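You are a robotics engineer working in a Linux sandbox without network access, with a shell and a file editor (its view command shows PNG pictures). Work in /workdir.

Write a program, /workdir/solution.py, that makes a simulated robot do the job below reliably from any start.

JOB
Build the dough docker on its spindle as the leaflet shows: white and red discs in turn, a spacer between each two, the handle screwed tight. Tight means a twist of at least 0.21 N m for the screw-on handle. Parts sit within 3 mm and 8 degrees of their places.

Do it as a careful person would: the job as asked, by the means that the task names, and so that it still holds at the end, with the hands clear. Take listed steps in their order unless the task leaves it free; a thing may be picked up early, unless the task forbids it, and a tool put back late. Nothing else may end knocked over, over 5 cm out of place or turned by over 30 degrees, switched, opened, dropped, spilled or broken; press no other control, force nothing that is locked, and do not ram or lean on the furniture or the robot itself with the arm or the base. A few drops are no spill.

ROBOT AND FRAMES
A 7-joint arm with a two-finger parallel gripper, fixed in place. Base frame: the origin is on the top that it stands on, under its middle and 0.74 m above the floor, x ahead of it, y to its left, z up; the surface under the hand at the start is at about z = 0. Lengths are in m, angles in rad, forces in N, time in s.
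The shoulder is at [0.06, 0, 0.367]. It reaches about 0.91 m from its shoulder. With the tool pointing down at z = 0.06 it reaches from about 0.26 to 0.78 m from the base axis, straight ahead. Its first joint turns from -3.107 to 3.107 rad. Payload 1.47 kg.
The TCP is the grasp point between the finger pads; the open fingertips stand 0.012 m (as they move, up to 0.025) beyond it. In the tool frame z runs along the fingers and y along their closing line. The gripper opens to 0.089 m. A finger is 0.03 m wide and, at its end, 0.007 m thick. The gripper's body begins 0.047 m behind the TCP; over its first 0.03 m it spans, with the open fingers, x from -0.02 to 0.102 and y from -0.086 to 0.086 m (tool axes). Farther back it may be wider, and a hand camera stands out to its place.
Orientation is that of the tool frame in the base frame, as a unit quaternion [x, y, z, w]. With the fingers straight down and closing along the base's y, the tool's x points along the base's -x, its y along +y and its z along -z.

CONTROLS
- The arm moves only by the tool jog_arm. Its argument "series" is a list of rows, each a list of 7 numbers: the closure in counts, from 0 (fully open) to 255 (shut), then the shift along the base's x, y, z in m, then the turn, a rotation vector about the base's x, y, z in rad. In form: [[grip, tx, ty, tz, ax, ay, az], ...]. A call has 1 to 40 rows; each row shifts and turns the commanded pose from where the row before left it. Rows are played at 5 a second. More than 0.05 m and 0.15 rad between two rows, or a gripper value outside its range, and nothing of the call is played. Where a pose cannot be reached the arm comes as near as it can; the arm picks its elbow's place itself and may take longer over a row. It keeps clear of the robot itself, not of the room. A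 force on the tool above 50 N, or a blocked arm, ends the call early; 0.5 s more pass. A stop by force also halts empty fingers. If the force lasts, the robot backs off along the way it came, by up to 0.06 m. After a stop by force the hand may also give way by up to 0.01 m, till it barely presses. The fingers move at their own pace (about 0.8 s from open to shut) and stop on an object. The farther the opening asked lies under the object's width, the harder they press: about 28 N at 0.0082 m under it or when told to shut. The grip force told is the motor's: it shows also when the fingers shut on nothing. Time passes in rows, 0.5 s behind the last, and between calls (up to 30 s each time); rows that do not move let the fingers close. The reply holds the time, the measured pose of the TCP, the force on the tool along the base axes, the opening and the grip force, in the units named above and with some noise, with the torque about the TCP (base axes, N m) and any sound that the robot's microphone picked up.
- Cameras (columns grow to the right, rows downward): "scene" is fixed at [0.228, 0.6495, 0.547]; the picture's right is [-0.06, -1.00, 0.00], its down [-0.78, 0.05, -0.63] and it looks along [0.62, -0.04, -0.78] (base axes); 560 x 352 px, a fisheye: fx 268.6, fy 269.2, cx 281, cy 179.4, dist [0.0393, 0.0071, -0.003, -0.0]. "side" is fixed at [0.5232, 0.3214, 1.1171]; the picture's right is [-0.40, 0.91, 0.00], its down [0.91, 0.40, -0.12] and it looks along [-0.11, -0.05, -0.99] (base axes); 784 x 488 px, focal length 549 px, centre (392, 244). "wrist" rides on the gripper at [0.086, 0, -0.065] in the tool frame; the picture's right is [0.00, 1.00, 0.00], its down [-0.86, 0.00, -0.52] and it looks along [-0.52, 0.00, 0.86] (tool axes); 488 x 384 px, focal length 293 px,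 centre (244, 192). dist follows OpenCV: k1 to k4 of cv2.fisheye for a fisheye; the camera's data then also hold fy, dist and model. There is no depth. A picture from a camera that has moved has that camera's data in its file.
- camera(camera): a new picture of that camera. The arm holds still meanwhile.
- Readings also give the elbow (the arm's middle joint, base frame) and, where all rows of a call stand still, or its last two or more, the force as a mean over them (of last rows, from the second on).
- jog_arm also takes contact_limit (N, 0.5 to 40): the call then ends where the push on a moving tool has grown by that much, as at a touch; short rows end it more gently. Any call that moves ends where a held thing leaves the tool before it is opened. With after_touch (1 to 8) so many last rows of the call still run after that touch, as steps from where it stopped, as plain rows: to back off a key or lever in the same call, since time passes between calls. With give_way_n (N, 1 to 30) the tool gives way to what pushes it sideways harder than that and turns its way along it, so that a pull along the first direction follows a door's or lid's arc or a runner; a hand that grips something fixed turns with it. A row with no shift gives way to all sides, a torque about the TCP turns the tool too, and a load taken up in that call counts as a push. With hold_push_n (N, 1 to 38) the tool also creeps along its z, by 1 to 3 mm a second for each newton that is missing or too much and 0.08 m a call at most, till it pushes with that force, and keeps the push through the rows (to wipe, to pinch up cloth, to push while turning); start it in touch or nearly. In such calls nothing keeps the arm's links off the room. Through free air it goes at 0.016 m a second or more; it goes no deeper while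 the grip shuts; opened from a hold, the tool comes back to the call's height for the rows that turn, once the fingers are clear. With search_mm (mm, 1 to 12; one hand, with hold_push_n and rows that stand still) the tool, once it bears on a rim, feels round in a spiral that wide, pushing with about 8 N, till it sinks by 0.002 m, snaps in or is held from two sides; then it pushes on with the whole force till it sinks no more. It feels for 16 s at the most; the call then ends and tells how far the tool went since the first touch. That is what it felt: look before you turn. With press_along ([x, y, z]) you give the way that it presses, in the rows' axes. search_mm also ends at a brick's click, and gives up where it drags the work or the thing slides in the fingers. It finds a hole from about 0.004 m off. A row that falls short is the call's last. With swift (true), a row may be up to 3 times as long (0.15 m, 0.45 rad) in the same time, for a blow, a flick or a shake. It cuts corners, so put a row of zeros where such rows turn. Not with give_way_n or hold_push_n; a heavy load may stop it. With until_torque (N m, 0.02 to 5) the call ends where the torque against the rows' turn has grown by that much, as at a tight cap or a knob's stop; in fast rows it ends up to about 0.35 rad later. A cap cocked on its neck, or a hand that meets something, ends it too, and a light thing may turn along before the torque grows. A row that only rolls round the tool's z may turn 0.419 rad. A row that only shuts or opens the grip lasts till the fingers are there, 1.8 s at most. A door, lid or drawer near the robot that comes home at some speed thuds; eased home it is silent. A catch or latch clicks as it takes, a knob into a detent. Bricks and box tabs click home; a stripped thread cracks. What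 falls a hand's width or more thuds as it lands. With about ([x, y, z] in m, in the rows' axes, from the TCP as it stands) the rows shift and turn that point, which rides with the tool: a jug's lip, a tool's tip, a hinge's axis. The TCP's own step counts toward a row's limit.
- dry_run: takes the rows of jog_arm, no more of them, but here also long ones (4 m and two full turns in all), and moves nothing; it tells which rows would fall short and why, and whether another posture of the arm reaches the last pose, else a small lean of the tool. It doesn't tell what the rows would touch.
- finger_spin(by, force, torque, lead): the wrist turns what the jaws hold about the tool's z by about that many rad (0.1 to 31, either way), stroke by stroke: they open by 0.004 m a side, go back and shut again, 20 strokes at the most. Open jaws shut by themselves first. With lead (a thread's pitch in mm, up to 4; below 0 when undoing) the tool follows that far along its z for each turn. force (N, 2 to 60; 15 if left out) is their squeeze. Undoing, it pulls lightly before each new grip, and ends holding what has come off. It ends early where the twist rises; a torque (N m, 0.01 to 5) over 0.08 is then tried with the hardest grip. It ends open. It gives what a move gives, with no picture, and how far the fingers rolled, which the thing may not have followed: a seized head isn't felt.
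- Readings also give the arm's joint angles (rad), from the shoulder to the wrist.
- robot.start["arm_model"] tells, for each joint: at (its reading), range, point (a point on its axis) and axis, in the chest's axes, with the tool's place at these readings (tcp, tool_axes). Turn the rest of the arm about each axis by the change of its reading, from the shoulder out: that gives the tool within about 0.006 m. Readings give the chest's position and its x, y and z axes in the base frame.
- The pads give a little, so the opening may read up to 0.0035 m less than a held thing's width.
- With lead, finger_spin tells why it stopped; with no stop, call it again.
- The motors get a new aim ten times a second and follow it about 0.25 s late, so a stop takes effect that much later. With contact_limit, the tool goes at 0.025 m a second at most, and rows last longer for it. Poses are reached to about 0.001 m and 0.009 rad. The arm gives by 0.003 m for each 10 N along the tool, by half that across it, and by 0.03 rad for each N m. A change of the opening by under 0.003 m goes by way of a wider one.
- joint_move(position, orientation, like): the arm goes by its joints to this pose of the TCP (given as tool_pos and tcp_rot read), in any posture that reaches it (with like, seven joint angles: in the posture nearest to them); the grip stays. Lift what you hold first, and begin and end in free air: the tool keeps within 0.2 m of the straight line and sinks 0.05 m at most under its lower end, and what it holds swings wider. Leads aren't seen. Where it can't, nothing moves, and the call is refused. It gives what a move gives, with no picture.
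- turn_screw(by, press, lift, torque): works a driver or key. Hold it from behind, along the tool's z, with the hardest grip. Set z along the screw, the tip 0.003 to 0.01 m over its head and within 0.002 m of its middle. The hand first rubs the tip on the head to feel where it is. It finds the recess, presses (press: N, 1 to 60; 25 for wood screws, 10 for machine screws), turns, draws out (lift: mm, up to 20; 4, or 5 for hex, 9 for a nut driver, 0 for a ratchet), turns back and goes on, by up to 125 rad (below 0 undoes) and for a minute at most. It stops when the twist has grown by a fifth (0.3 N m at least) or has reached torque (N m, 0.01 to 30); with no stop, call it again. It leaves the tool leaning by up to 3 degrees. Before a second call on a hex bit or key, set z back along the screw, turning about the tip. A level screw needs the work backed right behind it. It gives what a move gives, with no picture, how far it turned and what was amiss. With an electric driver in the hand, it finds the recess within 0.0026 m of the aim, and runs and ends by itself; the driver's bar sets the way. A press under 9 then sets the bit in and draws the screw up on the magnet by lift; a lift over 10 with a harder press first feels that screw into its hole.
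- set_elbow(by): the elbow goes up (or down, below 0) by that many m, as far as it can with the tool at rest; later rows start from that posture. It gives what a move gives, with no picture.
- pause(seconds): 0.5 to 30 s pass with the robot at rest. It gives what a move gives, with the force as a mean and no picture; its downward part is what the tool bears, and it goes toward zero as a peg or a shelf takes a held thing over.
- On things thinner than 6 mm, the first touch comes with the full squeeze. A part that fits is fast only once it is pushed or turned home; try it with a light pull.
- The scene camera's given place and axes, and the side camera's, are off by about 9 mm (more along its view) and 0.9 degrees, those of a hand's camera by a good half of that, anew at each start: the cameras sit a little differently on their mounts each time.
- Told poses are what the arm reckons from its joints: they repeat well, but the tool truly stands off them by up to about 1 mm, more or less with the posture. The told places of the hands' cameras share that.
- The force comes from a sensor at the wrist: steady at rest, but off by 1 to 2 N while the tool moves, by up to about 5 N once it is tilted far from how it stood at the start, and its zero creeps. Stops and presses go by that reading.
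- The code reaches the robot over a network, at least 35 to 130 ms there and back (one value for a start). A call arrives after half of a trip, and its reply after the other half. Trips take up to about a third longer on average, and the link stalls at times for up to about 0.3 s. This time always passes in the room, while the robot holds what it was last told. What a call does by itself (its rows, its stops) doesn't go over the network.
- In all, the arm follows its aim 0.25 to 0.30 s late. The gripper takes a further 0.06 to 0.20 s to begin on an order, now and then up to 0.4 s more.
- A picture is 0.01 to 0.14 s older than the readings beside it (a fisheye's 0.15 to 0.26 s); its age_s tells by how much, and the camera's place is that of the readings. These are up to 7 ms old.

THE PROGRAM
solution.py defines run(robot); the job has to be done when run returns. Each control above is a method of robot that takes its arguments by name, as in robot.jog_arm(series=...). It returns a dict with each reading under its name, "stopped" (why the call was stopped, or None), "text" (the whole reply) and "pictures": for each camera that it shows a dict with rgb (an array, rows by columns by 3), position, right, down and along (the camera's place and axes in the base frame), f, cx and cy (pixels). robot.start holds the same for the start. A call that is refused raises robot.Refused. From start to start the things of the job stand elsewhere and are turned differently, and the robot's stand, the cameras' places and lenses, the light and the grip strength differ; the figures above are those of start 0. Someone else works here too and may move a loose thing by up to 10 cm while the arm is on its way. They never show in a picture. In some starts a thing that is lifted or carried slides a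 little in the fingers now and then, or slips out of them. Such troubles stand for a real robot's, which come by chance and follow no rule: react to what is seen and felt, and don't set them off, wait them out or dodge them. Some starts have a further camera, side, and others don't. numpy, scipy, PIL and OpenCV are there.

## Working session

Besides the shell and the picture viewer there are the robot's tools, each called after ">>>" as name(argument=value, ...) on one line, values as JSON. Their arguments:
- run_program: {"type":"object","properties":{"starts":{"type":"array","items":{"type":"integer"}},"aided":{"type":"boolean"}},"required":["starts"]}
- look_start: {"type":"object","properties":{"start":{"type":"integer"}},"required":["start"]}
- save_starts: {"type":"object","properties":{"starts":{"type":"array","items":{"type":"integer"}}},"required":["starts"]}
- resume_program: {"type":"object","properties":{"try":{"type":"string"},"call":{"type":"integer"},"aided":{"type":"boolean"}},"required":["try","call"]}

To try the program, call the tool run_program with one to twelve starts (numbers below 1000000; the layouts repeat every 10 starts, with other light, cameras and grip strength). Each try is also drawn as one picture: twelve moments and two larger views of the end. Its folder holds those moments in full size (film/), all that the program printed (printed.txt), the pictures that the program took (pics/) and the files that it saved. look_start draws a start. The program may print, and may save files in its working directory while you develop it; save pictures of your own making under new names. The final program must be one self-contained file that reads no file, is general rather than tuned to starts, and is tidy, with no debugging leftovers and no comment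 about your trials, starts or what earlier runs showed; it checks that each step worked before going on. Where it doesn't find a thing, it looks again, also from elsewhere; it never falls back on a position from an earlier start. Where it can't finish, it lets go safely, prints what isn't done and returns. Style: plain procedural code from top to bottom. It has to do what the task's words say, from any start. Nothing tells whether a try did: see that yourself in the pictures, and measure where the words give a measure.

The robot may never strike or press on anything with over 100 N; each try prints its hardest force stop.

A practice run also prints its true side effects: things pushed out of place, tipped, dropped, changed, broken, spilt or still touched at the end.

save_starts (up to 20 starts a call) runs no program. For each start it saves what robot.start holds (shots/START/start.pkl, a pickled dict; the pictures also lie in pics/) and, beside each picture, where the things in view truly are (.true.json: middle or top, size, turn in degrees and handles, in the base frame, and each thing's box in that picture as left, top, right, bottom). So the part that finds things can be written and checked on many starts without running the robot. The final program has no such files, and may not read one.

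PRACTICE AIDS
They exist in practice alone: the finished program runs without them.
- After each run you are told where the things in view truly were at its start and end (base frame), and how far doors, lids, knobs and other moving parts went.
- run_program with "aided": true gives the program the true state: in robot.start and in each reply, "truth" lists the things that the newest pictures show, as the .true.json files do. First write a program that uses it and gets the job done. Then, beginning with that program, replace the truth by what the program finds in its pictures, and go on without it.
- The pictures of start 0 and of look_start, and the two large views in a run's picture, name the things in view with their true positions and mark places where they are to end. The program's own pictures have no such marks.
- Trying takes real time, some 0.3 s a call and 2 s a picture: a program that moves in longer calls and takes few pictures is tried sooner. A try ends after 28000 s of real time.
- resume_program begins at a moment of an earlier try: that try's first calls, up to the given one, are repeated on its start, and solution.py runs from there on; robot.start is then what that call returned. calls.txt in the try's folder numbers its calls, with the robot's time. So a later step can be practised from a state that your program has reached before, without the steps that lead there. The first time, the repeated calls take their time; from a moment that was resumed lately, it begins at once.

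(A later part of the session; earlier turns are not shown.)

View /workdir/runs/029_start30909/film.png

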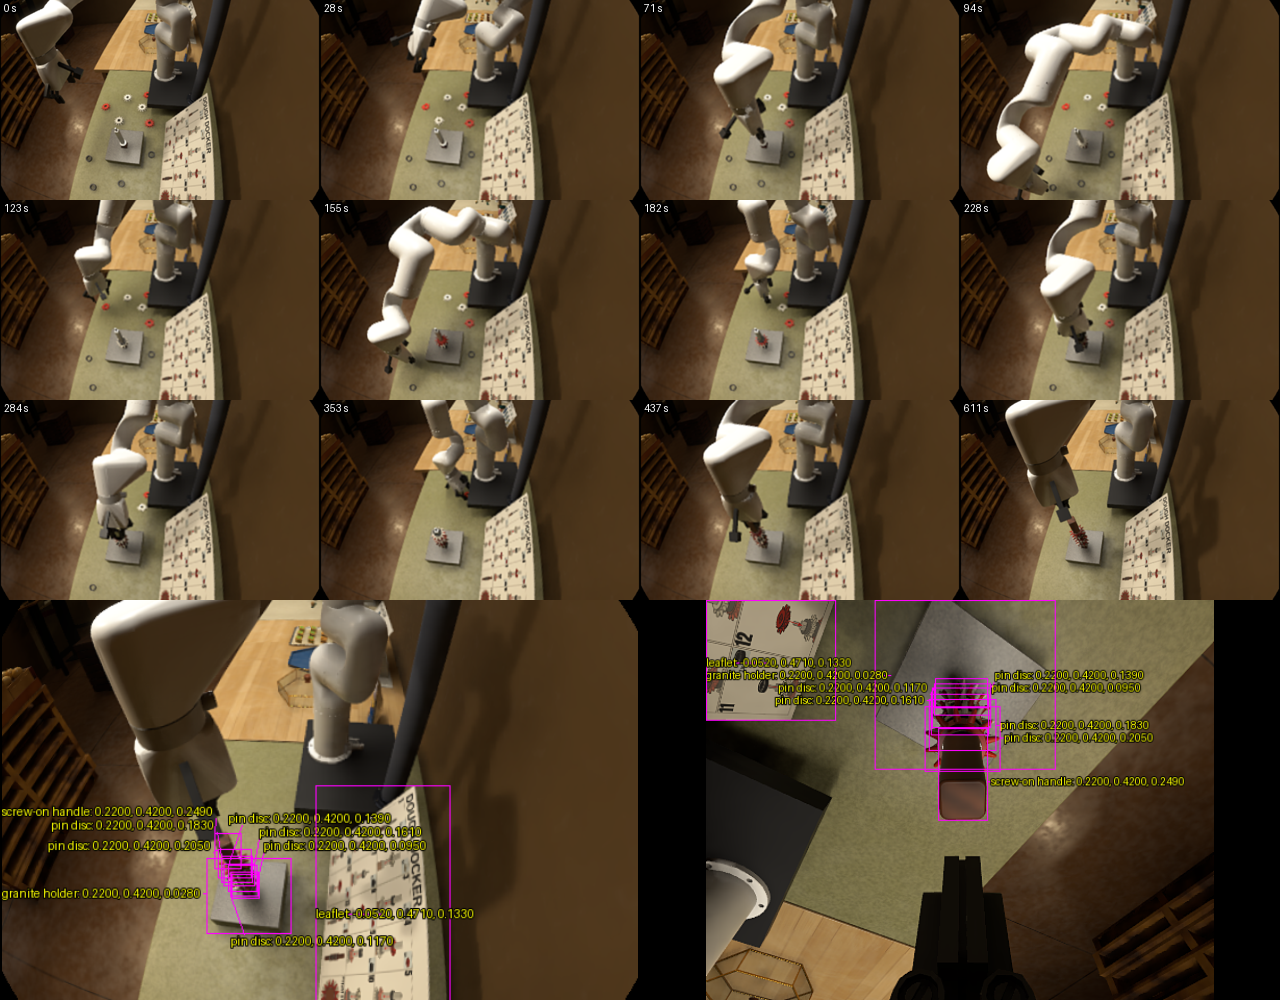

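```bash
cd /workdir && cat w/sheet.py; ls runs/029_start30909/pics | head -8; for s in "30010 84 112" "30010 219 228" "30121 22 42" "30454 196 220" "30676 18 38" "30676 193 212" "30898 52 70" "30909 36 56"; do set -- $s; echo "== $1: $(sed -n "$2,$3p" runs/029_start$1/calls.txt | awk '$4!="dry_run"{printf "%s:%s ", $1, substr($4,1,3)}')"; done
```

```text
import sys, glob, cv2, numpy as np
d, out, calls = sys.argv[1], sys.argv[2], [int(a) for a in sys.argv[3:]]
cams = [int(l.split()[0]) for l in open(d + "/calls.txt") if l.split()[3:4] == ["camera"]]
pics = sorted(p for p in glob.glob(d + "/pics/*_wrist.png") if "000_" not in p)
ims = []
for c in calls:
    i = min(range(len(cams)), key=lambda k: abs(cams[k] - c))
    im = cv2.imread(pics[i]); cv2.putText(im, f"call {cams[i]}", (5, 20), 0, 0.7, (0, 255, 255), 2); ims.append(im)
while len(ims) % 3: ims.append(np.zeros_like(ims[0]))
cv2.imwrite(out, np.vstack([np.hstack(ims[i:i+3]) for i in range(0, len(ims), 3)]))
000_scene.json
000_scene.png
000_side.json
000_side.png
000_wrist.json
000_wrist.png
003_wrist.json
003_wrist.png
== 30010: 84:jog 85:jog 86:cam 88:jog 89:cam 90:jog 91:jog 92:jog 93:jog 94:jog 95:cam 96:jog 97:jog 98:pau 99:jog 100:jog 102:jog 103:cam 104:jog 105:jog 106:jog 107:jog 108:jog 109:cam 110:jog 111:jog 112:jog 
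== 30010: 219:jog 220:joi 222:jog 223:cam 224:jog 225:joi 227:jog 228:cam 
== 30121: 22:jog 23:cam 25:jog 26:cam 27:jog 28:jog 29:jog 30:jog 31:jog 33:jog 34:cam 36:jog 37:cam 38:jog 39:jog 40:jog 41:jog 42:jog 
== 30454: 196:jog 197:joi 199:jog 200:cam 201:jog 202:jog 203:jog 204:jog 205:jog 206:pau 207:jog 208:cam 209:jog 210:cam 212:jog 213:cam 214:jog 215:jog 216:jog 217:jog 218:jog 219:cam 220:jog 
== 30676: 18:jog 19:cam 21:jog 22:cam 23:jog 24:jog 25:jog 26:jog 27:jog 29:jog 30:cam 32:jog 33:cam 34:jog 35:jog 36:jog 37:jog 38:jog 
== 30676: 193:jog 194:cam 196:jog 197:cam 198:jog 199:jog 200:jog 201:jog 202:jog 203:pau 204:jog 205:cam 207:jog 208:cam 209:jog 210:jog 211:jog 212:jog 
== 30898: 52:jog 53:cam 55:jog 56:cam 57:jog 58:jog 59:jog 61:jog 62:cam 64:jog 65:cam 66:jog 67:jog 68:jog 69:jog 70:jog 
== 30909: 36:jog 37:joi 39:jog 40:cam 41:jog 42:jog 43:jog 44:jog 45:pau 47:jog 48:cam 49:jog 50:jog 51:jog 52:jog 53:jog 54:cam 55:jog 56:jog 
```

```bash
cd /workdir && python - <<'E'
import cv2, numpy as np
items=[("30010",[89,95,103]),("30010",[223,228,228]),("30121",[26,34,37]),("30454",[200,208,210]),("30676",[22,30,33]),("30676",[197,205,208]),("30898",[56,62,65]),("30909",[40,48,54])]
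rows=[]
for s,cs in items:
    r=[]
    for c in cs:
        im=cv2.imread(f"runs/029_start{s}/pics/{c:03d}_wrist.png")
        if im is None: im=np.zeros((384,488,3),np.uint8)
        im=cv2.resize(im,(330,260)); cv2.putText(im,f"{s} call {c}",(5,18),0,0.55,(0,255,255),2); r.append(im)
    rows.append(np.hstack(r))
cv2.imwrite("w/ev029.png",np.vstack([np.hstack(rows[i:i+2]) for i in range(0,8,2)]))
E
```

```text
[ WARN:0@0.011] global loadsave.cpp:275 findDecoder imread_('runs/029_start30010/pics/089_wrist.png'): can't open/read file: check file path/integrity
[ WARN:0@0.011] global loadsave.cpp:275 findDecoder imread_('runs/029_start30010/pics/095_wrist.png'): can't open/read file: check file path/integrity
[ WARN:0@0.012] global loadsave.cpp:275 findDecoder imread_('runs/029_start30010/pics/103_wrist.png'): can't open/read file: check file path/integrity
[ WARN:0@0.013] global loadsave.cpp:275 findDecoder imread_('runs/029_start30010/pics/223_wrist.png'): can't open/read file: check file path/integrity
[ WARN:0@0.013] global loadsave.cpp:275 findDecoder imread_('runs/029_start30010/pics/228_wrist.png'): can't open/read file: check file path/integrity
[ WARN:0@0.013] global loadsave.cpp:275 findDecoder imread_('runs/029_start30010/pics/228_wrist.png'): can't open/read file: check file path/integrity
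[ WARN:0@0.022] global loadsave.cpp:275 findDecoder imread_('runs/029_start30121/pics/034_wrist.png'): can't open/read file: check file path/integrity
[ WARN:0@0.022] global loadsave.cpp:275 findDecoder imread_('runs/029_start30121/pics/037_wrist.png'): can't open/read file: check file path/integrity
[ WARN:0@0.023] global loadsave.cpp:275 findDecoder imread_('runs/029_start30454/pics/200_wrist.png'): can't open/read file: check file path/integrity
[ WARN:0@0.024] global loadsave.cpp:275 findDecoder imread_('runs/029_start30454/pics/208_wrist.png'): can't open/read file: check file path/integrity
[ WARN:0@0.024] global loadsave.cpp:275 findDecoder imread_('runs/029_start30454/pics/210_wrist.png'): can't open/read file: check file path/integrity
[ WARN:0@0.025] global loadsave.cpp:275 findDecoder imread_('runs/029_start30676/pics/022_wrist.png'): can't open/read file: check file path/integrity
[ WARN:0@0.025] global loadsave.cpp:275 findDecoder imread_('runs/029_start30676/pics/030_wrist.png'): can't open/read file: check file path/integrity
[ WARN:0@0.026] global loadsave.cpp:275 findDecoder imread_('runs/029_start30676/pics/033_wrist.png'): can't open/read file: check file path/integrity
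[ WARN:0@0.026] global loadsave.cpp:275 findDecoder imread_('runs/029_start30676/pics/197_wrist.png'): can't open/read file: check file path/integrity
[ WARN:0@0.026] global loadsave.cpp:275 findDecoder imread_('runs/029_start30676/pics/205_wrist.png'): can't open/read file: check file path/integrity
[ WARN:0@0.027] global loadsave.cpp:275 findDecoder imread_('runs/029_start30676/pics/208_wrist.png'): can't open/read file: check file path/integrity
[ WARN:0@0.028] global loadsave.cpp:275 findDecoder imread_('runs/029_start30898/pics/056_wrist.png'): can't open/read file: check file path/integrity
[ WARN:0@0.028] global loadsave.cpp:275 findDecoder imread_('runs/029_start30898/pics/062_wrist.png'): can't open/read file: check file path/integrity
[ WARN:0@0.028] global loadsave.cpp:275 findDecoder imread_('runs/029_start30898/pics/065_wrist.png'): can't open/read file: check file path/integrity
[ WARN:0@0.029] global loadsave.cpp:275 findDecoder imread_('runs/029_start30909/pics/040_wrist.png'): can't open/read file: check file path/integrity
[ WARN:0@0.029] global loadsave.cpp:275 findDecoder imread_('runs/029_start30909/pics/048_wrist.png'): can't open/read file: check file path/integrity
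[ WARN:0@0.030] global loadsave.cpp:275 findDecoder imread_('runs/029_start30909/pics/054_wrist.png'): can't open/read file: check file path/integrity
```

View /workdir/w/ev029.png

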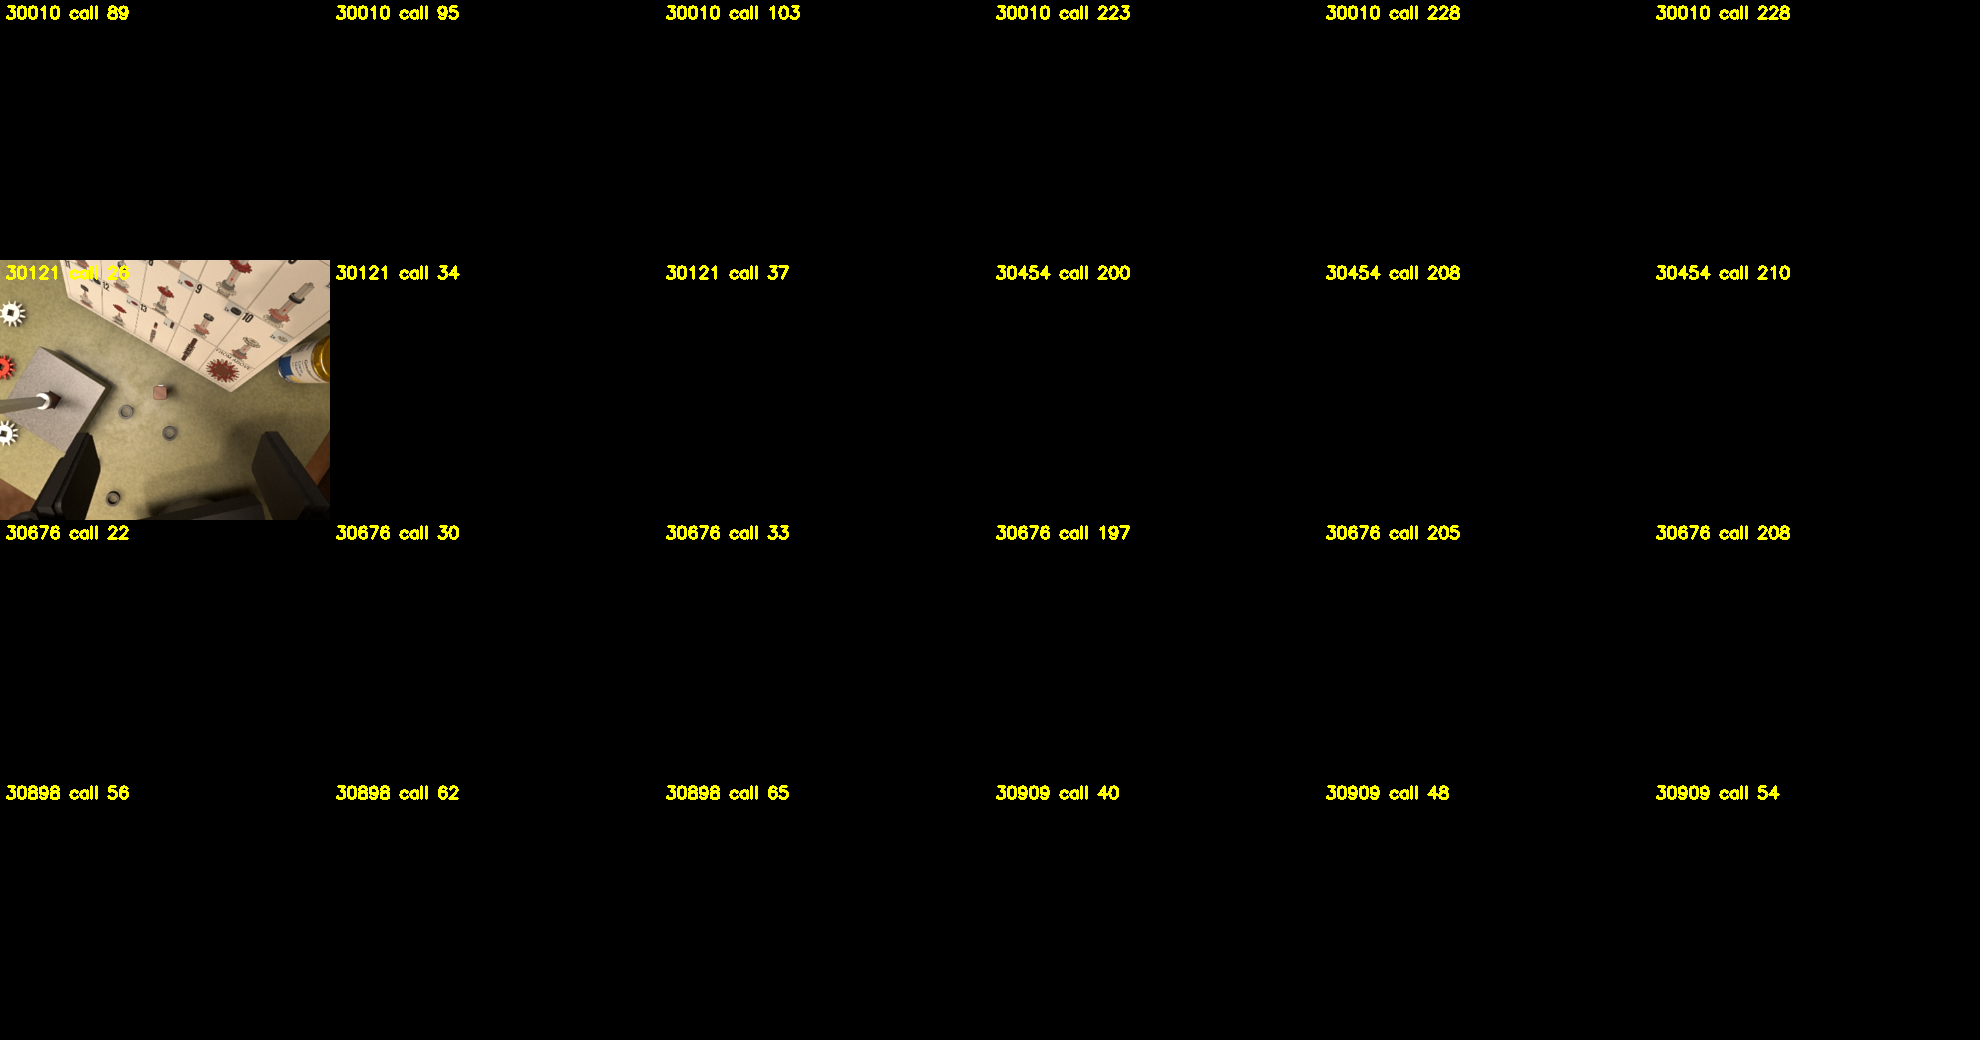

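```bash
cd /workdir && python - <<'E'
import cv2, glob, numpy as np
items=[("30010",[89,95,103]),("30010",[223,228,234]),("30121",[26,34,37]),("30454",[200,208,210]),("30676",[22,30,33]),("30676",[197,205,208]),("30898",[56,62,65]),("30909",[40,48,54])]
rows=[]
for s,cs in items:
    d=f"runs/029_start{s}"
    cams=[int(l.split()[0]) for l in open(d+"/calls.txt") if l.split()[3:4]==["camera"]]
    pics=sorted(p for p in glob.glob(d+"/pics/*_wrist.png") if "/000_" not in p)
    print(s,len(cams),len(pics))
    r=[]
    for c in cs:
        i=min(range(len(cams)),key=lambda k:abs(cams[k]-c))
        im=cv2.resize(cv2.imread(pics[i]),(330,260)); cv2.putText(im,f"{s} call {cams[i]}",(5,18),0,0.55,(0,255,255),2); r.append(im)
    rows.append(np.hstack(r))
cv2.imwrite("w/ev029b.png",np.vstack([np.hstack(rows[i:i+2]) for i in range(0,8,2)]))
E
```

```text
30010 48 48
30010 48 48
30121 50 50
30454 48 48
30676 48 48
30676 48 48
30898 46 46
30909 48 48
```

View /workdir/w/ev029b.png

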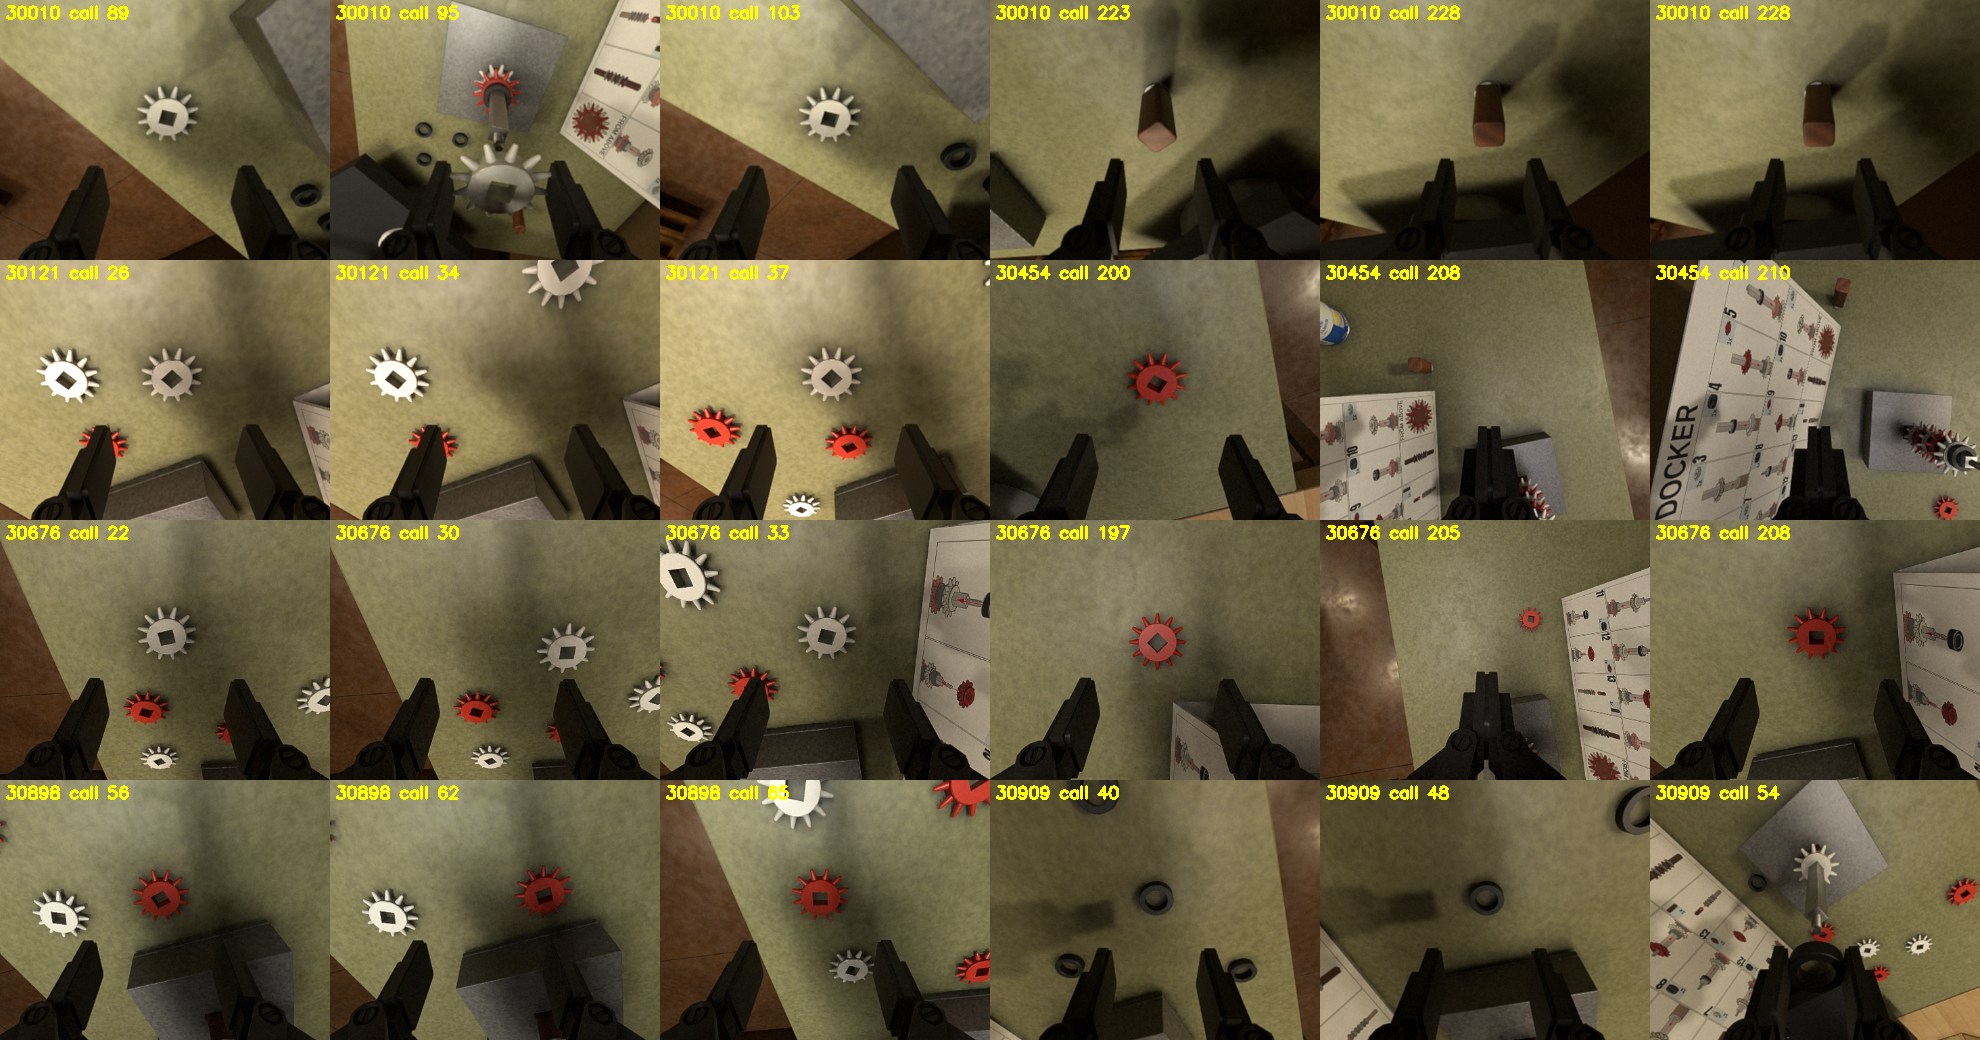

